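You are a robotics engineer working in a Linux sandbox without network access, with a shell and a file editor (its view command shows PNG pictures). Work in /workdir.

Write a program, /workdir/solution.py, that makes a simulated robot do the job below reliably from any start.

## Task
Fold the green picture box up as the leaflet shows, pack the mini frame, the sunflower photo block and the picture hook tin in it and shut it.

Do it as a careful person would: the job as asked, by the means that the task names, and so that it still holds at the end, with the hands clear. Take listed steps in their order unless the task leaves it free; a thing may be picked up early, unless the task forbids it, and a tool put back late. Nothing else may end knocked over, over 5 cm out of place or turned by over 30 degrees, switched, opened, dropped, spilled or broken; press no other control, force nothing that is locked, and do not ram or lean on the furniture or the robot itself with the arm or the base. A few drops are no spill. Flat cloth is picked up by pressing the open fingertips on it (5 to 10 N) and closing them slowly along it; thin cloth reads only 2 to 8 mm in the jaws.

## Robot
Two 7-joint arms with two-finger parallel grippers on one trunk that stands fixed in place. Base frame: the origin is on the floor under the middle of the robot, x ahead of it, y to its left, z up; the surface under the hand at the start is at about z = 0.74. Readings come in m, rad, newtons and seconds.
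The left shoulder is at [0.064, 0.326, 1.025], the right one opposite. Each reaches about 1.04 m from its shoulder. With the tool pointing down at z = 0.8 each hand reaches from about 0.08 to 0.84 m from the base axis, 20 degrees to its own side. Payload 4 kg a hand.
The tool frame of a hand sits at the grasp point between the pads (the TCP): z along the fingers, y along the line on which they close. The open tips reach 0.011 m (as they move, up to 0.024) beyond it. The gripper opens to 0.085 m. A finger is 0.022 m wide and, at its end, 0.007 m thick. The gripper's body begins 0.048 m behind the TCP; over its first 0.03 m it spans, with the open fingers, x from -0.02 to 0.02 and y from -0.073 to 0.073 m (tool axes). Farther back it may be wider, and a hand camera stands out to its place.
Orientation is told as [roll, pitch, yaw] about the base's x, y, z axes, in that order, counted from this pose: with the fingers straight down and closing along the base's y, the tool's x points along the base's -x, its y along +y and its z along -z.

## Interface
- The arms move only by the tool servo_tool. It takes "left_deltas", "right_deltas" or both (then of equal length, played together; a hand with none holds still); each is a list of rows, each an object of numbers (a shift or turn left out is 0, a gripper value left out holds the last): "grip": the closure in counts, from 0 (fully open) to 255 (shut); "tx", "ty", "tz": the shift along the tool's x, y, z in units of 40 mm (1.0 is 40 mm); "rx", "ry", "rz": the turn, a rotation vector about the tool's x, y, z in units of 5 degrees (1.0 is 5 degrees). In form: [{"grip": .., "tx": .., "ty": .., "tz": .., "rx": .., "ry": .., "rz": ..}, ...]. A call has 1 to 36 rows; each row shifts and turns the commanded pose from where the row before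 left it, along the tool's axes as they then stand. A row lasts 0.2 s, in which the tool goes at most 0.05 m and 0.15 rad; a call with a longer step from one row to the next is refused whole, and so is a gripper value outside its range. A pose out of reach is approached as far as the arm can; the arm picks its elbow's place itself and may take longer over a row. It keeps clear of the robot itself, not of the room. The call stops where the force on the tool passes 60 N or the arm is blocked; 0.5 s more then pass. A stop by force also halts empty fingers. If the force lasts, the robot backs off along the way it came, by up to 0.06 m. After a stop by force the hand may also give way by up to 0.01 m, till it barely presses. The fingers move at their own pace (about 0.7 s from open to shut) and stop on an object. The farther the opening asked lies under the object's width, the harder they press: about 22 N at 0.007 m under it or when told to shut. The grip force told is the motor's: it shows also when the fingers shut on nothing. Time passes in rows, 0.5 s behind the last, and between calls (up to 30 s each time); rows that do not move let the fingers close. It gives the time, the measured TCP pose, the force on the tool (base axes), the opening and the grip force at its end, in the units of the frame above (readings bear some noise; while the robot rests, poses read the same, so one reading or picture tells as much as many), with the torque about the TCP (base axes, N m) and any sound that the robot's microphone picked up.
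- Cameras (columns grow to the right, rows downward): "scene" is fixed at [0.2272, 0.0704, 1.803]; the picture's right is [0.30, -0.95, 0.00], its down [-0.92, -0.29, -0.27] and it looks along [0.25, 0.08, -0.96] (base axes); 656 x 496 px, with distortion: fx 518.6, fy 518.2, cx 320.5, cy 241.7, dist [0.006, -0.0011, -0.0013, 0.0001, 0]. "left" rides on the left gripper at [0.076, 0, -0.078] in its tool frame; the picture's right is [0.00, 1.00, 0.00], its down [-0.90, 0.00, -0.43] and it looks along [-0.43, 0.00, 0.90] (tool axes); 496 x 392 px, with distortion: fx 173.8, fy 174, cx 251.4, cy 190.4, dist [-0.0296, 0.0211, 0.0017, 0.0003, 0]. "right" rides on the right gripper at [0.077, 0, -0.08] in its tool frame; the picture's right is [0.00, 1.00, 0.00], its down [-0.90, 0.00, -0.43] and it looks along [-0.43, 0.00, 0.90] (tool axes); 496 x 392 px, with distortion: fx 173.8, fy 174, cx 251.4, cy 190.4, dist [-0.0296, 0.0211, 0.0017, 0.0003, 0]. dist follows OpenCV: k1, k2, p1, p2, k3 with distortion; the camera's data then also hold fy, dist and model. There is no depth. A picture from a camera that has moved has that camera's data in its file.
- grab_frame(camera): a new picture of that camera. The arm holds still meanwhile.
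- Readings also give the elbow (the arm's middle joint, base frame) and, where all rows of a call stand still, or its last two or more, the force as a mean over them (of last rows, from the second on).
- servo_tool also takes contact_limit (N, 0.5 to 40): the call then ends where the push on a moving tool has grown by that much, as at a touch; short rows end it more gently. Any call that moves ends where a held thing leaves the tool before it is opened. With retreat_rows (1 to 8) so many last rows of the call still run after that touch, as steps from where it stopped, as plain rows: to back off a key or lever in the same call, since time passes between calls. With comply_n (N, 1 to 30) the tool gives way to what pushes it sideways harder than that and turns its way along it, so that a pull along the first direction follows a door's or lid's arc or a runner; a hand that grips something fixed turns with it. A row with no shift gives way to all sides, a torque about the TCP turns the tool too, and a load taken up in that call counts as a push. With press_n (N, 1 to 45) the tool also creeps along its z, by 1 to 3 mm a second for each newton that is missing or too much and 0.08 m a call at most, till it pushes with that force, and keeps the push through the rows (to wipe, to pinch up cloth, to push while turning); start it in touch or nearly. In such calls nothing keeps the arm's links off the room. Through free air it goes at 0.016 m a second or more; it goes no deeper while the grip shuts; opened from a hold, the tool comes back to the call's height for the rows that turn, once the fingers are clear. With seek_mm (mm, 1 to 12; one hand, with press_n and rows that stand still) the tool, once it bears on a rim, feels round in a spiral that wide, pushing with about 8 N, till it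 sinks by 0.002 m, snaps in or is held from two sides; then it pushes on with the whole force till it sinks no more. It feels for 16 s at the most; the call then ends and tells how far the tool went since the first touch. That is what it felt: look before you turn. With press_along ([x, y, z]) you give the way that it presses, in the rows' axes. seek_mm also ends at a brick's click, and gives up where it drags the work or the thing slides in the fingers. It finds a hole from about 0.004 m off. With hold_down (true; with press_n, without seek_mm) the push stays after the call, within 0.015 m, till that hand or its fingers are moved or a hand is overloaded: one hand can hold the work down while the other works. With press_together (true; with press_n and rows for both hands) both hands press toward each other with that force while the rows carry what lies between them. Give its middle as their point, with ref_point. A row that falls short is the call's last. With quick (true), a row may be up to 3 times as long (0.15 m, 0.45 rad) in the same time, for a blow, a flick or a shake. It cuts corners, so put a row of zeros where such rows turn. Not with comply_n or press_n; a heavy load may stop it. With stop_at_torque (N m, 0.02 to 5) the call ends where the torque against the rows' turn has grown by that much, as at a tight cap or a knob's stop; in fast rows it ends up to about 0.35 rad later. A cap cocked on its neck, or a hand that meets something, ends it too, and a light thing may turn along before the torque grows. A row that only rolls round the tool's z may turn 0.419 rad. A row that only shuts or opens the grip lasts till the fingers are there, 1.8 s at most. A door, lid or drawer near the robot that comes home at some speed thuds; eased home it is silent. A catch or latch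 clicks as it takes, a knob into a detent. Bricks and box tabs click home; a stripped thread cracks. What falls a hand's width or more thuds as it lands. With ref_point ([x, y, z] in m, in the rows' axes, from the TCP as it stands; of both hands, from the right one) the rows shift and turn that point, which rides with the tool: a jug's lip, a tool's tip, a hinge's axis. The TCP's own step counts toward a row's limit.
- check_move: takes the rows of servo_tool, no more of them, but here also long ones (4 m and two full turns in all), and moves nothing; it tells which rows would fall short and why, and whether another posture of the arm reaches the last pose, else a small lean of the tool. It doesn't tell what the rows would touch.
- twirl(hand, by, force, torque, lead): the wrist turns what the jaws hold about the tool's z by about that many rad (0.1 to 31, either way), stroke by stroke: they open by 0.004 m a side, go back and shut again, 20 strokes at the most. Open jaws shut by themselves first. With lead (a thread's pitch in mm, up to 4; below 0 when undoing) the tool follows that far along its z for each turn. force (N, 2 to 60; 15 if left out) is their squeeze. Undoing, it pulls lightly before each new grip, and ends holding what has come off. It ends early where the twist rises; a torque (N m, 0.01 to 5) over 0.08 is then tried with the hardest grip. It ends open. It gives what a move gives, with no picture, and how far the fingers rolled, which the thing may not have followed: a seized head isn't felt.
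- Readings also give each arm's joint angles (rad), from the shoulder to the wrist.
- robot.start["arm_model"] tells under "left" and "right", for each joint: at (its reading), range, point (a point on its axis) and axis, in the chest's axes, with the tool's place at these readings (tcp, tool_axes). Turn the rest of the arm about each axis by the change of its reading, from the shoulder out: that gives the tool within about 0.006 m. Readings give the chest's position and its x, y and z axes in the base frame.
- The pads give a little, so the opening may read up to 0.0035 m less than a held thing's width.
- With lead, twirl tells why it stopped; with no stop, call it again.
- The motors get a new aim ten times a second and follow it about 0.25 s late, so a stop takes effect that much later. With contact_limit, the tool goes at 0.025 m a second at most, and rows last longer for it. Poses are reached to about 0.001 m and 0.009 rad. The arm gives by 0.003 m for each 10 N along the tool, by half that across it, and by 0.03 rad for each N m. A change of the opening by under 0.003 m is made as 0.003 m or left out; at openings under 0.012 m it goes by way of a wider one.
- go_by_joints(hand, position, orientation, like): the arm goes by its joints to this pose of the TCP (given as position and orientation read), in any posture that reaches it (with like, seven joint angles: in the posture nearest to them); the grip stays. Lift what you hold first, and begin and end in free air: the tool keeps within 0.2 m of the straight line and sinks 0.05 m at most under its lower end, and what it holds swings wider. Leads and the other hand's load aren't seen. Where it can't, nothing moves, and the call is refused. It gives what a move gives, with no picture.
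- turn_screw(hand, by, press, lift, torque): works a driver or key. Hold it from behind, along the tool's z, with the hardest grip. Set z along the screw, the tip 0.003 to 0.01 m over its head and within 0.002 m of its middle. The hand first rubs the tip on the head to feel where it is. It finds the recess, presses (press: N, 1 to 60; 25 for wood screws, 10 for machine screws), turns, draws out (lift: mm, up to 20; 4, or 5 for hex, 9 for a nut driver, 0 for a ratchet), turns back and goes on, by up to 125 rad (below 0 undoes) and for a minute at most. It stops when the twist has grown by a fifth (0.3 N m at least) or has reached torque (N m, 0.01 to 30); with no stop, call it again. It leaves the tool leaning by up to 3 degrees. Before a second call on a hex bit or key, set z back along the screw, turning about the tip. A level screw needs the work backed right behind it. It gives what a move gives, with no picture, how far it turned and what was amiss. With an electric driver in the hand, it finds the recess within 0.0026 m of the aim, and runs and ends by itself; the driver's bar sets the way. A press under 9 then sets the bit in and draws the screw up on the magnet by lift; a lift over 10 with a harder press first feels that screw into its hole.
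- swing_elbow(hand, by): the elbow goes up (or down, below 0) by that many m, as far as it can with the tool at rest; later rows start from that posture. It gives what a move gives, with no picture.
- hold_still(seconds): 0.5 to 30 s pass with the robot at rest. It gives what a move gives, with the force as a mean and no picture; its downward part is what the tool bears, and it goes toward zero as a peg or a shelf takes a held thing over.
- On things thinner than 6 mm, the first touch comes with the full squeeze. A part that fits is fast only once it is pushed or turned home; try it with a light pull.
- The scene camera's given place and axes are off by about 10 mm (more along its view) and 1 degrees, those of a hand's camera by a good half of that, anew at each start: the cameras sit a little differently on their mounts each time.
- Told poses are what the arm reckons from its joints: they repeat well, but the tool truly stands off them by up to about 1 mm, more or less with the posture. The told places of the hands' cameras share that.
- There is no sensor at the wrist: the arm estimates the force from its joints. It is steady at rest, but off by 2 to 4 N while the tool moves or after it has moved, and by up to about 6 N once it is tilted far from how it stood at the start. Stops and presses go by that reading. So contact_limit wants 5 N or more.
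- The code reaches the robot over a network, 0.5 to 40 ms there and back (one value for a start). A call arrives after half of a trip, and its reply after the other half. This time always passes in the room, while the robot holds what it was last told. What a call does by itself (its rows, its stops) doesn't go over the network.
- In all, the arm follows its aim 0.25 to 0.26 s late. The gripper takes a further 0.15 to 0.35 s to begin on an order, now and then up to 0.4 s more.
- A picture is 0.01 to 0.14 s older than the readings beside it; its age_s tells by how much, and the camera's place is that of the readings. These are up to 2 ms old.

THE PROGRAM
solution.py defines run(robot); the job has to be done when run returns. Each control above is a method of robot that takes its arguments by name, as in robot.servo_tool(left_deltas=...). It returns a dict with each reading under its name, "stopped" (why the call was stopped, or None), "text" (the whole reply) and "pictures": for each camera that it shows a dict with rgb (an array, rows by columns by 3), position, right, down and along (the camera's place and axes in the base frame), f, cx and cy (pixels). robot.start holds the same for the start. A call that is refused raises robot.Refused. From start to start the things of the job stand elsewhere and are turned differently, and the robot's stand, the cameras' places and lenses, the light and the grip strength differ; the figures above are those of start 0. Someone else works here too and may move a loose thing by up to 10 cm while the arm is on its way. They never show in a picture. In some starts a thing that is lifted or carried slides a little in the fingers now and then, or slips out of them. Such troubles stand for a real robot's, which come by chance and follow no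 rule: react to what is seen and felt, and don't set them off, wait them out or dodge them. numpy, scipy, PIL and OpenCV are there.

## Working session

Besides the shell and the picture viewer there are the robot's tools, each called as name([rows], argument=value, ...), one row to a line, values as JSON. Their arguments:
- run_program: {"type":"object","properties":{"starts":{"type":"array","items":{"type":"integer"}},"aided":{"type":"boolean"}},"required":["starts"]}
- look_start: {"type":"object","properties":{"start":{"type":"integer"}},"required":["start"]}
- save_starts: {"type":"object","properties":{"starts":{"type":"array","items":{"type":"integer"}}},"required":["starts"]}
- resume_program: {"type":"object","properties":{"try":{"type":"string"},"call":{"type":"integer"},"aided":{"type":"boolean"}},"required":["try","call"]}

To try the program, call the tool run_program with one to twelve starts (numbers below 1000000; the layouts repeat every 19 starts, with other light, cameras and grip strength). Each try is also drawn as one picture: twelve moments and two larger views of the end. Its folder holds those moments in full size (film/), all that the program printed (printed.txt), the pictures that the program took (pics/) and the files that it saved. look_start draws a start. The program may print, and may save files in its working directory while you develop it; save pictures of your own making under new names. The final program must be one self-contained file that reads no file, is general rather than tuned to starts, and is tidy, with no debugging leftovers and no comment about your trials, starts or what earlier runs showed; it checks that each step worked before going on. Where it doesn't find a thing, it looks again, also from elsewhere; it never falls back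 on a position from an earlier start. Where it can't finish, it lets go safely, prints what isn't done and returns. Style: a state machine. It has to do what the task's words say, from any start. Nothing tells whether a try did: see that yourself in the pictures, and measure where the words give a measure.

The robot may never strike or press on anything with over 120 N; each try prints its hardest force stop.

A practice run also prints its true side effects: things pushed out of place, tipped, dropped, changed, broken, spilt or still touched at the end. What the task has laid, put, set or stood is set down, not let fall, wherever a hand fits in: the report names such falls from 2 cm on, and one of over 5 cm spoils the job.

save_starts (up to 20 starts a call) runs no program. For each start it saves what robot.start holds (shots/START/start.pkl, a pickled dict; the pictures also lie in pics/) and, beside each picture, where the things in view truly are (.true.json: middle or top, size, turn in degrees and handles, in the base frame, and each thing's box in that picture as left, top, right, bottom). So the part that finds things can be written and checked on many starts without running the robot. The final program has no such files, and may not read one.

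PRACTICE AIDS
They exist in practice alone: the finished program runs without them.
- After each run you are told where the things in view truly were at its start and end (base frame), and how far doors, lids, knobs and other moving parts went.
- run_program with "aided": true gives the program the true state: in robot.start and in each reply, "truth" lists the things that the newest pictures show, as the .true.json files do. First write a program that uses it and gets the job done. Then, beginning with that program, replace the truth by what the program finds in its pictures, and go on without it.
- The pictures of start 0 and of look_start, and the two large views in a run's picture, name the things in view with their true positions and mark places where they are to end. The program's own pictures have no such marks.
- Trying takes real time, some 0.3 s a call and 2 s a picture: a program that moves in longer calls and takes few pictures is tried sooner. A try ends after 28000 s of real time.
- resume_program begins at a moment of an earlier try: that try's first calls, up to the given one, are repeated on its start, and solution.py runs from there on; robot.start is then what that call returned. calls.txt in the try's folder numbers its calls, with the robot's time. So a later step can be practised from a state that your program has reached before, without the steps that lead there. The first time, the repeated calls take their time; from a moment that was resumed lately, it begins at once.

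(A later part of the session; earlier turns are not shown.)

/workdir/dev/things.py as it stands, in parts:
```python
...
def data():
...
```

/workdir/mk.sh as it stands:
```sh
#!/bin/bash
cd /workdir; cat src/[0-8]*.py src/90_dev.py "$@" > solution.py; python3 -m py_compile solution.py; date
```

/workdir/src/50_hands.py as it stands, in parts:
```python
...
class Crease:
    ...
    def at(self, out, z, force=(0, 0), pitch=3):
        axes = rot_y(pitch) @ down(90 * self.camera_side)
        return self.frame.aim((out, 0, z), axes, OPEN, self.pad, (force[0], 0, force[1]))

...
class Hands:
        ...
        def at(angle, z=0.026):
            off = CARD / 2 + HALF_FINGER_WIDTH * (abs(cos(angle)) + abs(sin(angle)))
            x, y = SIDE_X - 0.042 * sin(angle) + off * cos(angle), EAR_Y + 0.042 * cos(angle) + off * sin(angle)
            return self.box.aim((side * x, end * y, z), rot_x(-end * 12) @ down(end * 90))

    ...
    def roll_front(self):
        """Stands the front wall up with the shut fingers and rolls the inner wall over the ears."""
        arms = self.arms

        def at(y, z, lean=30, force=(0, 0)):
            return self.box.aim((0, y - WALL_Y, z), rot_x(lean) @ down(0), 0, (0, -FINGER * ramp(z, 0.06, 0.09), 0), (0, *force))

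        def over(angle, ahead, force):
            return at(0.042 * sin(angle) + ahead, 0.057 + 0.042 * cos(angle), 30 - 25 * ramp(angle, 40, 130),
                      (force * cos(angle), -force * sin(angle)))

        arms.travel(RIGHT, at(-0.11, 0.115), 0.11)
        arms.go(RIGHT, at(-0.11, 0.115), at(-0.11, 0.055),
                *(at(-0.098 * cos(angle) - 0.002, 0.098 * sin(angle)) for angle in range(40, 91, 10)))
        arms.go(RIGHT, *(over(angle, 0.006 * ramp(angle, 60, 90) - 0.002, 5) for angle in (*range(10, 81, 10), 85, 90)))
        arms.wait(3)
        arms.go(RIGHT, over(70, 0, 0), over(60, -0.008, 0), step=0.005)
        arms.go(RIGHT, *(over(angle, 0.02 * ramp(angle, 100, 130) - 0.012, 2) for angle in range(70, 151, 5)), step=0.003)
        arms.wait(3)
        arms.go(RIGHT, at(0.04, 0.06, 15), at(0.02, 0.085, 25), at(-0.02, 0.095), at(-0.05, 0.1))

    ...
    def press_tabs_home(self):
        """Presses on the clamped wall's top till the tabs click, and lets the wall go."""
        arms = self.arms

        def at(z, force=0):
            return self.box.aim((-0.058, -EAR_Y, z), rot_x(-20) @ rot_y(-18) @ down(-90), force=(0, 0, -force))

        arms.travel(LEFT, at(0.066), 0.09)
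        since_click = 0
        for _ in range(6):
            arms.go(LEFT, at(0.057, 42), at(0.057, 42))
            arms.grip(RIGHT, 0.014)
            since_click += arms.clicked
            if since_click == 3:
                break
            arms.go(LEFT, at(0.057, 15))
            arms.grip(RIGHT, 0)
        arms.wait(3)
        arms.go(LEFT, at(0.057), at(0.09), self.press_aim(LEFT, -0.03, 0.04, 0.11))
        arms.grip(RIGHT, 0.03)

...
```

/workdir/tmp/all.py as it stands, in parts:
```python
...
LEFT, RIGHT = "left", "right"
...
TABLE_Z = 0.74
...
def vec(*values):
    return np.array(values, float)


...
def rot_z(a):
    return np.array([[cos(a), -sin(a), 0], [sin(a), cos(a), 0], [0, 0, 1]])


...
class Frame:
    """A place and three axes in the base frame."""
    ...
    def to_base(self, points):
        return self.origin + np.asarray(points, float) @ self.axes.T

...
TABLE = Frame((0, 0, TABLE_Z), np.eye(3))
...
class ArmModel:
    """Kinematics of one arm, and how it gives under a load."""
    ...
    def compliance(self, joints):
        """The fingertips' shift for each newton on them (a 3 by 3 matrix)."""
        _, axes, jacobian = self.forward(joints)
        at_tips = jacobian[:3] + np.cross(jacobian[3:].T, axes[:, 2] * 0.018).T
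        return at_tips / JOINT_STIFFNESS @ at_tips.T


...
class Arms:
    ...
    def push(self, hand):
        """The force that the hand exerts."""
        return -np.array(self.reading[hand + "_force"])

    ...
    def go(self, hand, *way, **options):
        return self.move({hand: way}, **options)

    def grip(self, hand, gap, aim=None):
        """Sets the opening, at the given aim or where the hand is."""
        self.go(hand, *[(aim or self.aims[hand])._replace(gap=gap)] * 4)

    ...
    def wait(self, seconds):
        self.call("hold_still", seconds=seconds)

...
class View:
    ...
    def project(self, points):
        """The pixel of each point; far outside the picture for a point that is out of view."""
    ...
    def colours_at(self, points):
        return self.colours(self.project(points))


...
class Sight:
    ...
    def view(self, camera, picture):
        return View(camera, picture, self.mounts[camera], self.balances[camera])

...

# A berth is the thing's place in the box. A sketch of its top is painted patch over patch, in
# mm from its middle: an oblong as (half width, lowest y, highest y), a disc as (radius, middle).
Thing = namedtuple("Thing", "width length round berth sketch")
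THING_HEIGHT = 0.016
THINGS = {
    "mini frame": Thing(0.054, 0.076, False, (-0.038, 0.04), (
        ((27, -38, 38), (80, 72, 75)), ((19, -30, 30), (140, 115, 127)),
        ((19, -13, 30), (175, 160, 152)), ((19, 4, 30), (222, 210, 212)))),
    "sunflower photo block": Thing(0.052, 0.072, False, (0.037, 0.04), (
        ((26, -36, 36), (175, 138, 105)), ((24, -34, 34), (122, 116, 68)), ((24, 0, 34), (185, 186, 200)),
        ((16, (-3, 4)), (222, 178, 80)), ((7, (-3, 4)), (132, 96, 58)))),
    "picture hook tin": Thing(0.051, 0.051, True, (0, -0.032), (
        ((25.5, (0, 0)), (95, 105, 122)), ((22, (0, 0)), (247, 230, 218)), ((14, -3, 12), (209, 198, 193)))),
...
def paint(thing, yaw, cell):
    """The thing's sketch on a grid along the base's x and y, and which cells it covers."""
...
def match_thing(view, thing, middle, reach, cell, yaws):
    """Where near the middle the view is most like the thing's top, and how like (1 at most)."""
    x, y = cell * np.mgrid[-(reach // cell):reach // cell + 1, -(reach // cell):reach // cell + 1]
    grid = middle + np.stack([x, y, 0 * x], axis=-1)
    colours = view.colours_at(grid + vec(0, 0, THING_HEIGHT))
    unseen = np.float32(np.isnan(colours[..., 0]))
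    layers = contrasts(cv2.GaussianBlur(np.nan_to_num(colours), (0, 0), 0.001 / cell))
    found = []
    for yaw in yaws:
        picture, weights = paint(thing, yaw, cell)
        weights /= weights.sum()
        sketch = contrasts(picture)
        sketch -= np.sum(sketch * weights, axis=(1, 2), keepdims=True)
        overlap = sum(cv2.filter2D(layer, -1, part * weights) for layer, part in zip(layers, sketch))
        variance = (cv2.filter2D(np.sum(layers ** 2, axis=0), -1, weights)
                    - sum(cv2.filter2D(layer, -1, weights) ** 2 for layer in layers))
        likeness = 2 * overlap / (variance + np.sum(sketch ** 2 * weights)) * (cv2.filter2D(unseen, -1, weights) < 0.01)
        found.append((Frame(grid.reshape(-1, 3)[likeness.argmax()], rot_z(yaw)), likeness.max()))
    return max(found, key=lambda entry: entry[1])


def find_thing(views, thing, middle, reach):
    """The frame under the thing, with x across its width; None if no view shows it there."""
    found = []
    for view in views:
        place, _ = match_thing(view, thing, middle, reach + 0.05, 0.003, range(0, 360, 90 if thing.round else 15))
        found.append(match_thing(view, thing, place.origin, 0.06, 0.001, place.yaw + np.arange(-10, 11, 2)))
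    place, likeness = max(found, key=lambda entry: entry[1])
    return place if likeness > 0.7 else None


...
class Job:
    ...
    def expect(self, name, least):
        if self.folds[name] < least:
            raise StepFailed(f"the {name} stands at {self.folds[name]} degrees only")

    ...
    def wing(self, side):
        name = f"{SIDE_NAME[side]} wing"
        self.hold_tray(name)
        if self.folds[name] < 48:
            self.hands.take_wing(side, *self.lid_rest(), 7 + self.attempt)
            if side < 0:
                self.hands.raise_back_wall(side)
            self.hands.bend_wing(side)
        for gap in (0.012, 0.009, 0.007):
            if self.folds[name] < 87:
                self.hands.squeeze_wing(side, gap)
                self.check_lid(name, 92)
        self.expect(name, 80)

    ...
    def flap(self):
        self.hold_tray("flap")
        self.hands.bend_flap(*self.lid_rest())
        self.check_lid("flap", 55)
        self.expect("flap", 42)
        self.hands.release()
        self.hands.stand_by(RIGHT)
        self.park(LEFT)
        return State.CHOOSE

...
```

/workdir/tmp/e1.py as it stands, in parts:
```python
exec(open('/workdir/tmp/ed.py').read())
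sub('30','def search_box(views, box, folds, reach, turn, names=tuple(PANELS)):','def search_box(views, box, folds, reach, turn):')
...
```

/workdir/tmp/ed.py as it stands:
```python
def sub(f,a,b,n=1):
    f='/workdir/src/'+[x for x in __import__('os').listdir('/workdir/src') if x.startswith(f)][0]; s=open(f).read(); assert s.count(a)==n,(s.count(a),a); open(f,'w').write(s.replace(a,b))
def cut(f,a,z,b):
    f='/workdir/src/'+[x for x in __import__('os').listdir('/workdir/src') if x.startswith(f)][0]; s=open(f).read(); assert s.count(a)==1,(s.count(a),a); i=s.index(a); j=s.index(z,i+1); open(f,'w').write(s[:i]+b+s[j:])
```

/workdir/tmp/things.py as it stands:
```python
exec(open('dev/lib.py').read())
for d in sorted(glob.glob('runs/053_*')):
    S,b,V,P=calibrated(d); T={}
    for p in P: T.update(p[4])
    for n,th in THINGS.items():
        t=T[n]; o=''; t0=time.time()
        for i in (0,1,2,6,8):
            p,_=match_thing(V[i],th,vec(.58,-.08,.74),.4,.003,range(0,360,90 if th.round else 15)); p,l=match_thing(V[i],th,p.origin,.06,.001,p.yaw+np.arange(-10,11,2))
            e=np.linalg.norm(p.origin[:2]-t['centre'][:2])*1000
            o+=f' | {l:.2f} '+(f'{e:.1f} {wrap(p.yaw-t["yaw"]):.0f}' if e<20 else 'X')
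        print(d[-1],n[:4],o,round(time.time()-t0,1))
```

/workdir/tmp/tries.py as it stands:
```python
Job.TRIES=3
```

```bash
cd /workdir && cat > tmp/t3.py <<'E'
import sys; sys.argv=['x','057_*','056_*','054_*']
exec(open('dev/things.py').read().split("if __name__")[0])
D=[(d,n,st,cam,v,now) for d,n,st,cam,v,now in data() if d!='057_start29']
import random; random.seed(0)
NEG=random.sample([x for x in D if x[2] in('SURVEY','CHOOSE')],20)+random.sample([x for x in D if x[2] not in('SURVEY','CHOOSE')],8)
O=dict(lo=1,hi=1,lam=0,wl=1,wy=1,blur=0)
def contrasts(colours):
    red, green, blue = np.log(np.moveaxis(colours, -1, 0) + 20)
    return np.float32([O['wl']*(red + green + blue) / 3, 2 * (red - green), O['wy']*(red / 2 + green / 2 - blue)])
def match_thing(view, thing, middle, reach, cell, yaws):
    x, y = cell * np.mgrid[-(reach // cell):reach // cell + 1, -(reach // cell):reach // cell + 1]
    grid = middle + np.stack([x, y, 0 * x], axis=-1)
    colours = view.colours_at(grid + vec(0, 0, THING_HEIGHT))
    unseen = np.float32(np.isnan(colours[..., 0]))
    layers = contrasts(cv2.GaussianBlur(np.nan_to_num(colours), (0, 0), 0.001 / cell))
    found = []
    for yaw in yaws:
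        picture, weights = paint(thing, yaw, cell)
        weights /= weights.sum()
        if O['blur']: picture=cv2.GaussianBlur(picture,(0,0),O['blur']*np.linalg.norm(view.eye.origin-middle)/view.picture['f']/cell)
        sketch = contrasts(picture)
        m=np.sum(sketch * weights, axis=(1, 2), keepdims=True); sketch -= m
        overlap = sum(cv2.filter2D(layer, -1, part * weights) for layer, part in zip(layers, sketch))
        means=np.array([cv2.filter2D(layer, -1, weights) for layer in layers])
        variance = np.maximum(cv2.filter2D(np.sum(layers ** 2, axis=0), -1, weights) - np.sum(means**2,0),0)
        S=np.sum(sketch ** 2 * weights); g=np.clip(np.sqrt(variance/S),O['lo'],O['hi'])
        likeness = 2 * g*overlap / (variance + g*g*S+O['lam']*np.sum((means-m)[1:]**2,0)+O.get('mu',0)*(means-m)[0]**2) * (cv2.filter2D(unseen, -1, weights) < 0.01)
        found.append((Frame(grid.reshape(-1, 3)[likeness.argmax()], rot_z(yaw)), likeness.max()))
    return max(found, key=lambda entry: entry[1])
def test(name,sk=None,**o):
    O.update(dict(lo=1,hi=1,lam=0,wl=1,wy=1,blur=0,mu=0)); O.update(o)
    t=THINGS[name]; t=t._replace(sketch=sk or t.sketch); T=[]; F=[]
    R={(r[0],r[1]):r for r in pickle.load(open('tmp/things.pkl','rb')) if r[4]==name}
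    POS=[x for x in D if (x[0],x[1]) in R and R[x[0],x[1]][6]<0.008 and R[x[0],x[1]][5]>.5 and (x[0][-2:],x[1]) not in (('15',268),('t9',3),('27',255),('28',3),('17',241),('28',278))]
    for d,n,st,cam,v,now in POS:
        c=np.array(now[name]['centre']); c[2]=TABLE_Z
        p,l=match_thing(v,t,c,0.055,0.001,(0 if t.round else now[name]['yaw'])+np.arange(0,360,90)); T.append((l,np.linalg.norm(p.origin-c),st=='PUT_IN',st=='PICK'))
    for d,n,st,cam,v,now in NEG:
        keep=v.rgb.copy()
        if name in now:
            px=v.project(np.array(now[name]['centre'])); r=0.04*v.picture['f']/np.linalg.norm(v.eye.origin-now[name]['centre'])*1.5
            cv2.circle(v.rgb,(int(px[0]),int(px[1])),int(r),(150,117,90),-1)
        place,_=match_thing(v,t,TABLE.to_base((0.58,-0.02,0)),0.41,0.003,range(0,360,90 if t.round else 15)); F.append(match_thing(v,t,place.origin,0.06,0.001,[place.yaw])[1]); v.rgb=keep
    T=np.array(T); print(name[:5],bool(sk),o,'true',np.sort(T[:,0])[[0,3,6,10,20,60]].round(2),'inbox',T[T[:,2]>0,0].min().round(2),'pick',T[T[:,3]>0,0].min().round(2),'err',T[T[:,3]>0,1].max().round(4),'false',np.sort(F)[-3:].round(2),flush=True)
n='picture hook tin'; soft=(((25.5,(0,0)),(110,122,145)),((22,(0,0)),(247,234,224)),((14,-3,12),(225,214,208)))
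exec(open('tmp/t4.py').read())
E
cat > tmp/t4.py <<'E'
test(n); test(n,lo=.6); test(n,lo=.6,lam=1); test(n,lo=.6,lam=1,blur=.8); test(n,soft,lo=.6,hi=1.5,lam=1,blur=.8); test(n,soft,lo=.6,hi=1.5,lam=1,blur=.8,wl=.5); test(n,soft,lo=.6,hi=1.5,lam=.5,wl=.5);  test(n,soft,lo=.6,hi=1.5,lam=.5,wl=.5,mu=.1); test(n,soft,lo=.6,hi=1.5,lam=.5,mu=.1); test(n,soft,lam=.5,mu=.1,blur=.8)
E
time python3 tmp/t3.py
```

```text
pictu False {} true [0.55 0.56 0.67 0.68 0.77 0.83] inbox 0.88 pick 0.79 err 0.0022 false [0.61 0.61 0.62]
pictu False {'lo': 0.6} true [0.65 0.68 0.74 0.77 0.79 0.85] inbox 0.88 pick 0.8 err 0.0022 false [0.61 0.61 0.62]
pictu False {'lo': 0.6, 'lam': 1} true [0.61 0.66 0.72 0.73 0.76 0.83] inbox 0.86 pick 0.77 err 0.0022 false [0.61 0.61 0.62]
pictu False {'lo': 0.6, 'lam': 1, 'blur': 0.8} true [0.66 0.72 0.74 0.76 0.78 0.85] inbox 0.86 pick 0.77 err 0.0022 false [0.64 0.65 0.66]
pictu True {'lo': 0.6, 'hi': 1.5, 'lam': 1, 'blur': 0.8} true [0.6  0.67 0.71 0.72 0.73 0.81] inbox 0.89 pick 0.77 err 0.0022 false [0.66 0.68 0.68]
pictu True {'lo': 0.6, 'hi': 1.5, 'lam': 1, 'blur': 0.8, 'wl': 0.5} true [0.35 0.37 0.38 0.51 0.54 0.7 ] inbox 0.87 pick 0.71 err 0.0028 false [0.5  0.5  0.52]
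pictu True {'lo': 0.6, 'hi': 1.5, 'lam': 0.5, 'wl': 0.5} true [0.32 0.36 0.37 0.51 0.54 0.69] inbox 0.88 pick 0.71 err 0.0028 false [0.43 0.44 0.51]
pictu True {'lo': 0.6, 'hi': 1.5, 'lam': 0.5, 'wl': 0.5, 'mu': 0.1} true [0.32 0.35 0.36 0.51 0.53 0.69] inbox 0.86 pick 0.71 err 0.0028 false [0.38 0.39 0.5 ]
pictu True {'lo': 0.6, 'hi': 1.5, 'lam': 0.5, 'mu': 0.1} true [0.61 0.63 0.7  0.7  0.73 0.81] inbox 0.84 pick 0.78 err 0.0022 false [0.52 0.53 0.59]
pictu True {'lam': 0.5, 'mu': 0.1, 'blur': 0.8} true [0.64 0.66 0.71 0.72 0.74 0.8 ] inbox 0.77 pick 0.78 err 0.0022 false [0.53 0.56 0.59]
real	1m26.562s
user	1m25.614s
sys	0m0.972s
```

```bash
cd /workdir && cat > tmp/t4.py <<'E'
test(n,lo=.45); test(n,lo=.5,mu=.1,lam=.1); test(n,lo=.5,mu=.1,lam=.1,wl=1.4);  test(n,lo=.5,mu=.05,lam=.05,wl=1.4,blur=.6); test(n,lo=.5,mu=.1,lam=.1,blur=.7)
for n in list(THINGS)[:2]:
    test(n); test(n,lo=.5); test(n,lo=.5,mu=.1,lam=.1); test(n,lo=.5,hi=1.3,mu=.05,lam=1); test(n,lo=.5,mu=.1,lam=.1,blur=.7)
E
time python3 tmp/t3.py
```

```text
pictu False {'lo': 0.45} true [0.66 0.69 0.74 0.77 0.79 0.85] inbox 0.88 pick 0.8 err 0.0022 false [0.61 0.61 0.62]
pictu False {'lo': 0.5, 'mu': 0.1, 'lam': 0.1} true [0.66 0.68 0.72 0.73 0.78 0.84] inbox 0.84 pick 0.79 err 0.0022 false [0.55 0.56 0.62]
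pictu False {'lo': 0.5, 'mu': 0.1, 'lam': 0.1, 'wl': 1.4} true [0.74 0.77 0.8  0.81 0.84 0.87] inbox 0.84 pick 0.8 err 0.0022 false [0.61 0.62 0.64]
pictu False {'lo': 0.5, 'mu': 0.05, 'lam': 0.05, 'wl': 1.4, 'blur': 0.6} true [0.8  0.81 0.83 0.84 0.87 0.89] inbox 0.87 pick 0.82 err 0.0022 false [0.64 0.65 0.66]
pictu False {'lo': 0.5, 'mu': 0.1, 'lam': 0.1, 'blur': 0.7} true [0.7  0.73 0.74 0.77 0.8  0.85] inbox 0.84 pick 0.79 err 0.0022 false [0.58 0.6  0.64]
mini  False {} true [0.81 0.83 0.83 0.84 0.85 0.88] inbox 0.81 pick 0.82 err 0.003 false [0.69 0.69 0.69]
mini  False {'lo': 0.5} true [0.81 0.83 0.83 0.84 0.85 0.88] inbox 0.81 pick 0.82 err 0.003 false [0.69 0.69 0.69]
mini  False {'lo': 0.5, 'mu': 0.1, 'lam': 0.1} true [0.73 0.74 0.75 0.76 0.78 0.84] inbox 0.73 pick 0.79 err 0.003 false [0.65 0.68 0.68]
mini  False {'lo': 0.5, 'hi': 1.3, 'mu': 0.05, 'lam': 1} true [0.78 0.78 0.79 0.79 0.81 0.85] inbox 0.78 pick 0.81 err 0.003 false [0.64 0.64 0.66]
mini  False {'lo': 0.5, 'mu': 0.1, 'lam': 0.1, 'blur': 0.7} true [0.74 0.74 0.75 0.76 0.79 0.85] inbox 0.74 pick 0.79 err 0.0032 false [0.68 0.71 0.71]
sunfl False {} true [0.76 0.8  0.82 0.82 0.85 0.89] inbox 0.82 pick 0.86 err 0.0042 false [0.59 0.59 0.6 ]
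sunfl False {'lo': 0.5} true [0.76 0.8  0.82 0.83 0.86 0.89] inbox 0.82 pick 0.86 err 0.0042 false [0.61 0.62 0.62]
sunfl False {'lo': 0.5, 'mu': 0.1, 'lam': 0.1} true [0.76 0.8  0.8  0.81 0.85 0.88] inbox 0.81 pick 0.86 err 0.0042 false [0.58 0.59 0.6 ]
sunfl False {'lo': 0.5, 'hi': 1.3, 'mu': 0.05, 'lam': 1} true [0.74 0.8  0.8  0.82 0.85 0.88] inbox 0.82 pick 0.86 err 0.0042 false [0.51 0.52 0.55]
sunfl False {'lo': 0.5, 'mu': 0.1, 'lam': 0.1, 'blur': 0.7} true [0.79 0.83 0.85 0.85 0.87 0.9 ] inbox 0.81 pick 0.87 err 0.0042 false [0.63 0.63 0.64]
real	5m44.916s
user	5m43.757s
sys	0m0.976s
```

```bash
cd /workdir && cat > tmp/t4.py <<'E'
for n in list(THINGS)[::-1]:
    test(n,lo=.5,wl=1.4,lam=1,mu=.05); test(n,lo=.5,wl=1.7,lam=2,mu=.03); test(n,lo=.5,wl=1.7,lam=4,mu=0)
E
time python3 tmp/t3.py
```

```text
pictu False {'lo': 0.5, 'wl': 1.4, 'lam': 1, 'mu': 0.05} true [0.67 0.76 0.79 0.8  0.81 0.87] inbox 0.86 pick 0.79 err 0.0022 false [0.61 0.61 0.64]
pictu False {'lo': 0.5, 'wl': 1.7, 'lam': 2, 'mu': 0.03} true [0.65 0.79 0.8  0.81 0.83 0.88] inbox 0.87 pick 0.79 err 0.0022 false [0.64 0.64 0.65]
pictu False {'lo': 0.5, 'wl': 1.7, 'lam': 4, 'mu': 0} true [0.59 0.76 0.77 0.78 0.8  0.87] inbox 0.86 pick 0.76 err 0.0022 false [0.65 0.66 0.67]
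sunfl False {'lo': 0.5, 'wl': 1.4, 'lam': 1, 'mu': 0.05} true [0.76 0.79 0.81 0.82 0.85 0.88] inbox 0.79 pick 0.83 err 0.0042 false [0.58 0.59 0.6 ]
sunfl False {'lo': 0.5, 'wl': 1.7, 'lam': 2, 'mu': 0.03} true [0.75 0.78 0.82 0.82 0.85 0.88] inbox 0.77 pick 0.81 err 0.0042 false [0.6  0.6  0.61]
sunfl False {'lo': 0.5, 'wl': 1.7, 'lam': 4, 'mu': 0} true [0.73 0.78 0.82 0.82 0.84 0.87] inbox 0.78 pick 0.81 err 0.0042 false [0.52 0.55 0.56]
mini  False {'lo': 0.5, 'wl': 1.4, 'lam': 1, 'mu': 0.05} true [0.79 0.8  0.8  0.81 0.82 0.87] inbox 0.79 pick 0.81 err 0.003 false [0.69 0.7  0.71]
mini  False {'lo': 0.5, 'wl': 1.7, 'lam': 2, 'mu': 0.03} true [0.81 0.82 0.82 0.83 0.84 0.87] inbox 0.81 pick 0.82 err 0.003 false [0.7  0.7  0.72]
mini  False {'lo': 0.5, 'wl': 1.7, 'lam': 4, 'mu': 0} true [0.82 0.83 0.83 0.84 0.85 0.88] inbox 0.83 pick 0.83 err 0.003 false [0.69 0.7  0.71]
real	3m32.149s
user	3m30.325s
sys	0m1.464s
```

```bash
cd /workdir && for s in 26 27 30; do echo "--- $s"; sed -n '/== INNER_WALL/,/== PLACE_TRAY/p' runs/057_start$s/trace.txt | sed -n '8,60p' | cut -c1-130; done
```

```text
--- 26
127 327s roll_front:978 wt=52 iw=103
128 330s roll_front:979 NF=86 FF=85 fw=52 wt=27 iw=57 |r 0.7,-159.6,97.4 F2,0,-3 g0.0
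129 332s clamp_front:988  |r 26.7,-155.1,103.7 F2,2,-2 g45.2
130 335s clamp_front:989 NF=89 FF=89 fw=83 |r 26.5,-88.5,55.6 F2,3,-2 g45.5
131 337s clamp_front:990 fw=87 wt=42 iw=88 |r 26.0,-83.3,28.8 F-0,1,-2 g45.5
132 338s clamp_front:991 fw=88 iw=101 |r 24.5,-87.8,23.4 F1,-3,-1 g34.0
133 340s clamp_front:992 Ns=87 fw=89 wt=45 iw=112 |r 24.2,-92.7,22.0 F2,-3,1 g22.3
134 341s clamp_front:993 Fs=88 NF=90 FF=90 fw=91 wt=57 iw=122 |r 24.3,-98.7,20.4 F-2,-3,0 g9.2
   >> stopped in row 2 (right hand): the held thing left the tool; the commanded pose is now the measured one  [0.733, 1.11, -0.22
135 342s clamp_front:993 wt=58 iw=121 |r 24.3,-98.6,20.3 F0,-5,0 g9.2
136 344s release:889 Ns=88 |l -2.8,34.5,7.0 F2,-0,-13 g86.8
137 345s release:889 box=0.502,0.250,0.742,-6,0  |l -4.9,37.6,70.1 F-3,-1,1 g84.8
   >> stopped in row 4 (left hand): the held thing left the tool; the commanded pose is now the measured one [-0.682, 0.871, -0.70
138 347s release:889 wt=59 iw=120 |l -5.8,36.8,97.1 F-1,0,-0 g84.8
139 350s press_tabs_home:1004  |l -58.3,-97.5,66.8 F-2,-1,2 g0.0
140 352s press_tabs_home:1007  |l -61.9,-96.8,58.9 F-6,2,-22 g0.0
141 353s press_tabs_home:1008 wt=69 iw=106 |r 24.0,-98.0,20.3 F1,-2,2 g14.0
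142 354s press_tabs_home:1012 fw=90 iw=105 |l -61.9,-97.5,58.3 F1,-1,-10 g0.0
143 356s press_tabs_home:1013 box=0.502,0.249,0.742,-6,0 iw=110 |r 24.8,-98.1,20.3 F4,1,2 g9.2
144 358s press_tabs_home:1007 box=0.502,0.250,0.742,-6,0  |l -61.6,-96.9,58.0 F-6,1,-18 g0.0
145 360s press_tabs_home:1008 Ns=89 Fs=89 wt=80 iw=99 |r 23.7,-99.2,20.7 F0,-1,1 g14.0
   >> heard: click, click  
146 361s press_tabs_home:1012  |l -61.6,-96.9,57.4 F-0,-0,-6 g0.0
147 363s press_tabs_home:1013 box=0.502,0.249,0.742,-6,0 iw=101 |r 23.8,-98.1,20.7 F0,1,2 g9.5
148 364s press_tabs_home:1007  |l -61.5,-95.8,57.0 F-5,0,-16 g0.0
149 366s press_tabs_home:1008 box=0.502,0.250,0.742,-6,0 iw=99 |r 23.8,-98.7,20.9 F2,0,-1 g14.4
150 368s press_tabs_home:1012  |l -62.0,-96.7,57.1 F2,-1,-6 g0.0
151 369s press_tabs_home:1013 iw=100 |r 23.3,-99.1,20.7 F1,2,-1 g9.5
152 371s press_tabs_home:1007  |l -62.0,-96.0,56.9 F-4,-0,-16 g0.0
153 372s press_tabs_home:1008 iw=99 |r 23.3,-99.0,20.9 F2,-0,-0 g14.4
154 376s press_tabs_home:1014 box=0.501,0.250,0.742,-6,0 
155 379s press_tabs_home:1015 box=0.503,0.249,0.742,-5,0  |l -30.9,32.3,116.5 F-1,1,1 g85.1
156 380s press_tabs_home:1016  |r 21.8,-98.1,21.7 F1,1,1 g30.4
157 384s stand_by:895  |l -0.7,141.3,131.3 F-2,-1,0 g85.1
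158 386s stand_by:895  |r -4.0,-189.5,131.0 F1,1,1 g85.1
161 LOC 0.5033,0.2470,-5.2 err 0.5,-2.0,0.2 fw=84/90 wt=84/80 iw=84/99
== PLACE_TRAY try 0 after call 161
--- 27
126 312s roll_front:978 iw=101
127 315s roll_front:979 NF=86 FF=85 fw=49 wt=29 iw=55 |r 1.6,-156.2,97.4 F0,0,-1 g0.0
128 317s clamp_front:988  |r 26.2,-152.1,103.4 F1,1,-2 g45.2
129 319s clamp_front:989 Fs=85 NF=89 FF=89 fw=87 |r 25.6,-86.4,56.1 F0,4,-2 g45.5
130 321s clamp_front:990 NF=91 FF=92 fw=90 wt=43 iw=85 |r 25.2,-81.1,29.3 F-1,0,-5 g45.5
131 323s clamp_front:991 NF=89 FF=89 fw=89 iw=100 |r 24.6,-87.6,24.2 F1,-2,-3 g34.7
132 324s clamp_front:992 Fs=86 wt=45 iw=109 |r 24.8,-91.8,22.3 F1,-5,-3 g25.1
133 326s clamp_front:993 box=0.493,0.268,0.741,-6,0 Ns=88 Fs=88 fw=90 wt=57 iw=122 |r 24.6,-98.4,21.0 F1,-1,-2 g9.2
134 328s release:889 box=0.493,0.269,0.741,-5,0 wt=58 iw=121 |l -4.3,37.4,6.3 F2,2,-17 g86.8
135 329s release:889 box=0.493,0.270,0.742,-5,0  |l -4.5,37.2,90.3 F-0,-2,-1 g85.1
136 332s press_tabs_home:1004  |l -58.4,-99.3,65.5 F-1,-1,-2 g0.0
137 333s press_tabs_home:1007 wt=60 iw=120 |l -61.5,-99.5,59.2 F-5,3,-27 g0.0
138 335s press_tabs_home:1008 box=0.493,0.269,0.741,-6,0 Ns=88 Fs=88 wt=70 iw=102 |r 25.5,-97.1,20.7 F0,-3,0 g14.5
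139 336s press_tabs_home:1012 box=0.493,0.269,0.742,-6,0 fw=89 |l -60.4,-99.2,58.3 F1,-0,-14 g0.0
140 338s press_tabs_home:1013 box=0.493,0.269,0.742,-5,0 iw=110 |r 25.6,-98.6,21.1 F1,1,-1 g9.2
141 339s press_tabs_home:1007  |l -60.9,-97.6,58.1 F-6,-0,-24 g0.0
142 341s press_tabs_home:1008 wt=80 iw=99 |r 25.1,-98.2,20.2 F1,-1,-0 g14.5
   >> heard: click, click  
143 342s press_tabs_home:1012  |l -61.3,-97.9,57.3 F-2,-1,-9 g0.0
144 345s press_tabs_home:1013 box=0.493,0.270,0.742,-5,0 iw=100 |r 25.2,-99.2,20.0 F2,1,0 g9.6
145 346s press_tabs_home:1007  |l -61.3,-98.3,57.1 F-7,1,-19 g0.0
146 348s press_tabs_home:1008 box=0.492,0.270,0.742,-5,0 iw=99 |r 25.9,-98.8,21.6 F-1,-1,1 g14.5
147 349s press_tabs_home:1012  |l -60.4,-98.5,57.3 F-0,-2,-9 g0.0
148 351s press_tabs_home:1013 box=0.493,0.270,0.742,-5,0 iw=100 |r 24.9,-99.2,21.6 F-0,0,1 g9.6
149 353s press_tabs_home:1007 box=0.492,0.270,0.742,-5,0  |l -60.7,-98.2,57.1 F-6,1,-20 g0.0
150 354s press_tabs_home:1008 iw=99 |r 26.0,-98.9,21.3 F-0,-1,0 g14.5
151 358s press_tabs_home:1014 
152 361s press_tabs_home:1015 box=0.494,0.269,0.742,-5,0  |l -30.8,29.5,115.1 F-2,0,-0 g83.2
153 362s press_tabs_home:1016  |r 23.7,-98.0,22.3 F-1,-1,0 g30.4
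154 366s stand_by:895  |l 0.7,139.1,130.0 F2,2,0 g85.1
155 369s stand_by:895  |r -2.4,-189.9,131.9 F0,0,-2 g85.1
158 LOC 0.4943,0.2683,-4.6 err 0.4,-0.6,0.3 fw=84/90 wt=84/81 iw=84/98
== PLACE_TRAY try 0 after call 158
--- 30
128 317s roll_front:978 iw=98
129 319s roll_front:979 Fs=85 NF=86 FF=86 fw=51 wt=31 iw=54 |r 1.0,-157.5,97.6 F-1,-0,1 g0.0
130 320s clamp_front:988  |r 26.9,-152.3,103.8 F-0,1,1 g45.3
131 323s clamp_front:989 NF=89 FF=89 fw=88 |r 27.0,-85.4,56.2 F-2,2,-1 g45.3
132 325s clamp_front:990 NF=91 FF=92 fw=90 wt=46 iw=83 |r 26.8,-81.2,28.4 F-0,3,-5 g45.6
133 326s clamp_front:991 NF=90 FF=90 fw=89 wt=44 iw=100 |r 26.7,-88.2,24.9 F-1,1,-6 g32.4
134 328s clamp_front:992 Fs=86 wt=48 iw=112 |r 26.5,-93.6,22.7 F-1,3,-2 g19.5
   >> stopped in row 3 (right hand): the held thing left the tool; the commanded pose is now the measured one  [0.529, 1.038, -0.2
135 329s clamp_front:992 iw=110 |r 26.6,-92.8,21.4 F-1,4,-6 g21.6
136 331s clamp_front:993 Ns=88 Fs=88 fw=90 wt=57 iw=122 |r 26.9,-98.8,20.0 F-1,3,-4 g9.3
137 333s release:889 box=0.564,0.139,0.741,-7,0 wt=58 iw=121 |l -1.0,34.3,7.1 F2,-1,-8 g86.4
138 334s release:889 box=0.564,0.141,0.742,-7,0  |l -1.0,32.4,72.6 F2,-1,-0 g85.2
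   >> stopped in row 4 (left hand): the held thing left the tool; the commanded pose is now the measured one [-0.428, 0.972, -0.76
139 335s release:889  |l -0.5,32.4,96.8 F2,0,-0 g85.2
140 338s press_tabs_home:1004  |l -57.8,-101.7,65.2 F2,0,0 g0.0
141 340s press_tabs_home:1007 wt=60 iw=120 |l -59.8,-100.2,60.1 F-3,3,-36 g0.0
142 341s press_tabs_home:1008 box=0.564,0.141,0.741,-7,0 wt=69 iw=110 |r 26.5,-99.1,20.0 F-0,1,-0 g14.1
143 343s press_tabs_home:1012  |l -59.9,-99.4,59.2 F3,-3,-18 g0.0
144 344s press_tabs_home:1013 box=0.564,0.141,0.742,-7,0 wt=70 |r 26.4,-99.0,20.0 F-0,2,-0 g9.3
145 346s press_tabs_home:1007 Fs=88 |l -59.8,-99.2,58.9 F-4,1,-33 g0.0
146 348s press_tabs_home:1008 box=0.564,0.141,0.741,-7,0 Ns=89 wt=90 iw=91 |r 27.2,-98.6,20.2 F0,2,-1 g14.1
   >> heard: click, click  
147 349s press_tabs_home:1012 box=0.564,0.141,0.742,-7,0 fw=90 |l -59.9,-98.9,57.0 F4,-2,-16 g0.0
148 351s press_tabs_home:1013  |r 26.7,-99.1,20.0 F0,3,-1 g9.6
149 352s press_tabs_home:1007  |l -60.3,-98.5,56.6 F0,2,-32 g0.0
150 354s press_tabs_home:1008 box=0.564,0.141,0.741,-7,0 Fs=89 fw=90 wt=91 iw=89 |r 26.5,-99.0,20.3 F-1,1,-1 g14.4
151 355s press_tabs_home:1012 fw=90 |l -60.6,-98.6,56.8 F2,-2,-15 g0.0
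152 357s press_tabs_home:1013  |r 26.4,-99.1,20.1 F-1,1,-2 g9.6
153 359s press_tabs_home:1007 box=0.564,0.141,0.742,-7,0  |l -60.4,-98.3,56.3 F-2,-0,-31 g0.0
154 360s press_tabs_home:1008 box=0.563,0.141,0.742,-7,0 fw=90 wt=93 iw=87 |r 27.7,-98.7,20.1 F-1,0,-2 g14.4
155 364s press_tabs_home:1014 
156 367s press_tabs_home:1015 box=0.565,0.139,0.742,-6,0 fw=90 |l -29.7,30.1,115.7 F2,1,-3 g85.2
157 369s press_tabs_home:1016  |r 24.1,-97.1,20.8 F-1,0,-1 g30.3
158 373s stand_by:895  |l 1.0,138.4,129.9 F1,2,-0 g85.2
159 376s stand_by:895  |r -1.2,-189.0,130.6 F-0,0,0 g84.9
162 LOC 0.5653,0.1388,-6.2 err 0.3,-0.1,-0.1 fw=84/90 wt=84/93 iw=84/87
== PLACE_TRAY try 0 after call 162
```

```bash
cd /workdir && cat > tmp/t5.py <<'E'
exec(open('/workdir/dev/lib.py').read())
st=pickle.load(open('shots/0/start.pkl','rb')); M=ArmModel(st['arm_model']['left'],np.array(st['chest position']))
for d in sorted(glob.glob('runs/057*')):
    L=pickle.load(open(d+'/log.pkl','rb')); k=0; idle=None
    for n,rep,cmd,a,wh in L:
        if wh.startswith('press_tabs_home:1004'): idle=-np.array(rep['left_force']); print(d[-2:],'idle',idle,(cmd['left'][0]-rep['left_position'])*1000,np.array(rep['left_joint angles']))
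        if wh.startswith('press_tabs_home:1014'):
            C=M.compliance(np.array(rep['left_joint angles'])); e=cmd['left'][0]-rep['left_position']
            wt=[t['now'] for t in rep.get('truth',[]) if t['name'].endswith('wall top')]
            print('   F',-np.array(rep['left_force']),'lead',e*1000,'model F',np.linalg.solve(C,e),'C z',C[:,2]*1000,wt)
E
python3 tmp/t5.py
```

```text
20 idle [-0.2 -0.   3.3] [ 58.8 139.1  17.4] [ 0.41  0.48 -0.21  2.33  0.06 -0.12  0.87]
   F [ -5.2   1.  -21.2] lead [ -8.52   4.35 -14.1 ] model F [ 12.18 -12.87 -54.39] C z [ 0.29 -0.2   0.37] [89.3]
21 idle [-0.6  1.4 -1.3] [ 46.5 143.7  18.3] [ 0.42  0.49 -0.13  2.27  0.39 -0.09  0.51]
   F [ -4.3   1.8 -24.6] lead [ -7.2    4.29 -14.98] model F [ 17.71 -13.45 -55.84] C z [ 0.3  -0.21  0.41] [87.4]
24 idle [-0.2  1.7  2.1] [ 83.9 127.9  15. ] [-0.11  0.65 -0.54  2.05  0.19  0.15  1.21]
   F [ -3.8   2.  -25.5] lead [ -9.02   2.6  -15.25] model F [ 14.25 -11.34 -52.94] C z [ 0.31 -0.14  0.4 ] [90.7]
26 idle [-2.2 -0.7  2. ] [ 73.  125.5  18.3] [-0.27  0.54 -0.6   2.34 -0.07 -0.02  1.48]
   F [ -4.2  -0.  -16.3] lead [-6.82  0.85 -9.72] model F [ 15.8  -12.19 -62.04] C z [ 0.26 -0.07  0.24] [80.0]
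27 idle [-1.  -1.4 -1.5] [ 73.1 128.   12.9] [-0.36  0.55 -0.63  2.37  0.16 -0.03  1.31]
   F [ -5.5   1.1 -20.2] lead [-5.97  1.63 -9.22] model F [ 17.84 -10.15 -65.29] C z [ 0.25 -0.07  0.22] [80.5]
28 idle [-0.8  0.8  0.7] [ 73.9 129.1  19. ] [ 0.35  0.45 -0.33  2.45 -0.04 -0.18  1.04]
   F [ -4.4  -0.1 -19.5] lead [-6.05  3.13 -9.83] model F [ 11.39 -13.69 -54.12] C z [ 0.25 -0.17  0.28] [87.2]
30 idle [ 2.1 -0.   0.3] [ 79.6 123.4  19.6] [ 0.15  0.62 -0.4   2.04  0.17  0.11  1.03]
   F [ -2.4   0.5 -29.9] lead [ -8.84   3.9  -18.54] model F [ 19.35 -16.4  -59.41] C z [ 0.33 -0.2   0.47] [93.8]
```

```bash
cd /workdir && for s in 20 21 24 26 27 28 30; do echo "--- $s"; sed -n '/== NEAR_WING/,/== CHOOSE/p' runs/057_start$s/trace.txt | grep -E "LOC|!!|w=1[4-9]" | sed -E 's/LOC [^ ]+ //; s/\|l [^ ]+//' | cut -c1-100; done
```

```text
--- 20
171 err 1.5,1.1,0.3 bw=0/0 lid=0/-0 Nw=0/0
192 455s squeeze_wing:1112 box=0.470,0.161,0.741,0,0 bw=48 lid=41 Nw=162 fl=-1  F7,-0,3 g11.1
198 err 0.4,1.2,0.3 bw=34/34 lid=36/36 Nw=96/95
213 515s squeeze_wing:1112 box=0.467,0.161,0.741,1,0 bw=49 lid=41 Fw=161 fl=1  F-4,-0,3 g11.5
219 err 1.5,1.0,0.5 bw=36/34 lid=34/36 Fw=96/95
228 err 1.3,0.9,-0.0 bw=36/34 lid=34/36 fl=54/56
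--- 21
176 err -1.3,0.9,0.2 bw=0/0 lid=0/-0 Nw=0/0
197 463s squeeze_wing:1112 box=0.482,0.132,0.741,0,0 Nw=157 fl=-1  F-1,0,-1 g13.9
198 465s squeeze_wing:1112 Nw=160  F3,2,0 g12.5
204 err -1.2,-0.1,0.7 bw=34/33 lid=36/37 Nw=100/93
219 525s squeeze_wing:1112 lid=44 Fw=162 fl=1  F-3,0,-1 g11.9
225 err -0.6,0.6,0.9 bw=36/33 lid=34/38 Fw=94/96
234 err -1.2,1.0,0.5 bw=36/33 lid=36/39 fl=36/55
!! the flap stands at 36 degrees only
247 err -0.1,-0.4,1.2 bw=36/33 lid=34/39 fl=58/55
249 593s bend_flap:1125 bw=18 lid=53 fl=25  F1,-1,-4 g3.6
256 err -1.4,0.9,0.8 bw=34/27 lid=30/40 fl=70/57
--- 24
175 err 0.2,0.9,-0.3 bw=0/0 lid=0/-0 Nw=0/0
196 456s squeeze_wing:1112 box=0.574,0.206,0.741,10,0 bw=49 lid=41 Nw=155 fl=-3  F10,1,2 g14.0
197 464s squeeze_wing:1113 Nw=158 fl=-0
202 err -0.3,1.6,-0.3 bw=36/35 lid=34/36 Nw=94/92
217 513s squeeze_wing:1112 box=0.572,0.205,0.741,12,0 bw=48 lid=42 Fw=160 fl=2  F-2,2,2 g13.2
223 err -0.2,1.2,-0.2 bw=34/34 lid=36/36 Fw=94/94
232 err -0.7,1.0,0.0 bw=36/34 lid=34/36 fl=56/55
--- 26
177 err 0.2,-0.2,0.3 bw=0/0 lid=0/-0 Nw=0/0
198 471s squeeze_wing:1112 box=0.505,0.214,0.741,-3,0 lid=43 Nw=167 fl=-1  F3,-0,1 g9.2
204 err -1.0,-0.8,0.1 bw=36/33 lid=34/38 Nw=102/99
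219 529s squeeze_wing:1112 box=0.503,0.214,0.741,-2,0 lid=42 Fw=165  F-5,-2,-2 g10.8
225 err -2.0,-0.5,0.1 bw=34/33 lid=36/37 Fw=94/96
234 err -1.7,-0.9,0.3 bw=36/32 lid=34/39 fl=60/56
--- 27
174 err -1.5,0.7,0.1 bw=0/0 lid=0/-0 Nw=0/0
195 454s squeeze_wing:1112 box=0.495,0.223,0.741,-2,0 lid=42 Nw=159 fl=-1  F2,1,1 g12.9
196 463s squeeze_wing:1113 Nw=157 fl=0
201 err -1.1,0.3,-0.0 bw=34/32 lid=36/38 Nw=90/87
216 515s squeeze_wing:1112 bw=47 lid=43 Fw=159  F-3,-0,1 g13.9
222 err 0.5,1.2,0.2 bw=34/33 lid=36/38 Fw=94/94
231 err 1.0,0.9,0.2 bw=36/33 lid=34/37 fl=54/56
--- 28
171 err 1.8,1.4,-0.2 bw=0/0 lid=0/-0 Nw=0/0
192 457s squeeze_wing:1112 box=0.477,0.126,0.741,-1,0 lid=43 Nw=162 fl=-1  F5,1,1 g11.6
198 err 0.5,1.3,0.6 bw=36/33 lid=36/38 Nw=98/96
213 519s squeeze_wing:1112 box=0.474,0.126,0.741,0,0 bw=48 lid=42 Fw=162 fl=1  F-3,-0,1 g11.6
219 err 1.1,0.4,0.4 bw=34/33 lid=36/38 Fw=94/95
228 err 1.2,1.1,0.4 bw=36/32 lid=34/39 fl=56/56
--- 30
178 err 1.5,1.0,0.2 bw=0/0 lid=0/-0 Nw=0/0
199 463s squeeze_wing:1112 box=0.532,0.156,0.741,-2,0 lid=43 Nw=163 fl=-1  F8,-1,-1 g11.1
205 err 0.8,1.1,0.4 bw=36/33 lid=34/38 Nw=98/96
220 523s squeeze_wing:1112 bw=47 lid=43 Fw=167  F-3,1,0 g9.6
226 err 0.4,-2.3,0.1 bw=34/33 lid=34/38 Fw=100/99
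235 err 0.2,1.9,0.4 bw=34/30 lid=36/39 fl=52/55
```

```bash
cd /workdir && cat > tmp/t4.py <<'E'
for n in list(THINGS)[::-1]:
    test(n,lo=.5,wl=1.5); test(n,lo=.5,wl=1.5,lam=.05,mu=.05)
E
time python3 tmp/t3.py
```

```text
pictu False {'lo': 0.5, 'wl': 1.5} true [0.78 0.79 0.84 0.85 0.86 0.89] inbox 0.89 pick 0.84 err 0.0022 false [0.64 0.65 0.66]
pictu False {'lo': 0.5, 'wl': 1.5, 'lam': 0.05, 'mu': 0.05} true [0.78 0.79 0.82 0.83 0.86 0.89] inbox 0.87 pick 0.82 err 0.0022 false [0.63 0.63 0.65]
sunfl False {'lo': 0.5, 'wl': 1.5} true [0.77 0.8  0.82 0.84 0.87 0.89] inbox 0.79 pick 0.83 err 0.0042 false [0.65 0.65 0.66]
sunfl False {'lo': 0.5, 'wl': 1.5, 'lam': 0.05, 'mu': 0.05} true [0.77 0.79 0.82 0.83 0.85 0.88] inbox 0.78 pick 0.83 err 0.0042 false [0.64 0.64 0.64]
mini  False {'lo': 0.5, 'wl': 1.5} true [0.83 0.84 0.85 0.85 0.87 0.9 ] inbox 0.84 pick 0.83 err 0.003 false [0.72 0.73 0.73]
mini  False {'lo': 0.5, 'wl': 1.5, 'lam': 0.05, 'mu': 0.05} true [0.79 0.8  0.81 0.81 0.83 0.87] inbox 0.79 pick 0.81 err 0.003 false [0.72 0.73 0.73]
real	2m30.934s
user	2m29.263s
sys	0m1.460s
```

```bash
cd /workdir && cat > tmp/e.py <<'E'
exec(open('/workdir/tmp/ed.py').read())
sub('32','''# A berth is the thing's place in the box. A sketch of its top is painted patch over patch, in
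# mm from its middle: an oblong as (half width, lowest y, highest y), a disc as (radius, middle).
Thing = namedtuple("Thing", "width length round berth sketch")''','''# A berth is the thing's place in the box. A sketch of its top is painted patch over patch, in
# mm from its middle: an oblong as (half width, lowest y, highest y), a disc as (radius, middle).
Thing = namedtuple("Thing", "width length round berth least_likeness sketch")''')
sub('32','(-0.038, 0.04), (','(-0.038, 0.04), 0.76, (')
sub('32','(0.037, 0.04), (','(0.037, 0.04), 0.7, (')
sub('32','(0, -0.032), (','(0, -0.032), 0.7, (')
sub('32','(red + green + blue) / 3','(red + green + blue) / 2')
sub('32','''        likeness = 2 * overlap / (variance + np.sum(sketch ** 2 * weights)) * (cv2.filter2D(unseen, -1, weights) < 0.01)
''','''        expected = np.sum(sketch ** 2 * weights)
        faded = np.clip(variance / expected, 0.25, 1)
        likeness = 2 * np.sqrt(faded) * overlap / (variance + faded * expected) * (cv2.filter2D(unseen, -1, weights) < 0.01)
''')
sub('32','likeness > 0.7 else','likeness > thing.least_likeness else')
sub('60','(0.012, 0.009, 0.007)','(0.0135, 0.01, 0.007)')
sub('60','self.expect("flap", 42)','self.expect("flap", 30)')
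cut('50','''        since_click = 0
''','''        arms.wait(3)
        arms.go(LEFT, at(0.057), at(0.09)''','''        idle, effort, since_click = arms.push(LEFT), 50, 0
        for _ in range(6):
            arms.go(LEFT, at(0.057, effort), at(0.057, effort))
            effort = min(effort * 31 / max((idle - arms.push(LEFT))[2], 20), 80)
            arms.grip(RIGHT, 0.014)
            since_click += arms.clicked
            if since_click == 3:
                break
            arms.go(LEFT, at(0.057, effort / 3))
            arms.grip(RIGHT, 0)
''')
E
python3 tmp/e.py; sed -n '/def press_tabs_home/,/def drag/p' src/50_hands.py; ./mk.sh tmp/tries.py
```

```text
    def press_tabs_home(self):
        """Presses on the clamped wall's top till the tabs click, and lets the wall go."""
        arms = self.arms

        def at(z, force=0):
            return self.box.aim((-0.058, -EAR_Y, z), rot_x(-20) @ rot_y(-18) @ down(-90), force=(0, 0, -force))

        arms.travel(LEFT, at(0.066), 0.09)
        idle, effort, since_click = arms.push(LEFT), 50, 0
        for _ in range(6):
            arms.go(LEFT, at(0.057, effort), at(0.057, effort))
            effort = min(effort * 31 / max((idle - arms.push(LEFT))[2], 20), 80)
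            arms.grip(RIGHT, 0.014)
            since_click += arms.clicked
            if since_click == 3:
                break
            arms.go(LEFT, at(0.057, effort / 3))
            arms.grip(RIGHT, 0)
        arms.wait(3)
        arms.go(LEFT, at(0.057), at(0.09), self.press_aim(LEFT, -0.03, 0.04, 0.11))
        arms.grip(RIGHT, 0.03)

    def drag(self, hand, place):
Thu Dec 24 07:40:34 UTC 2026
```

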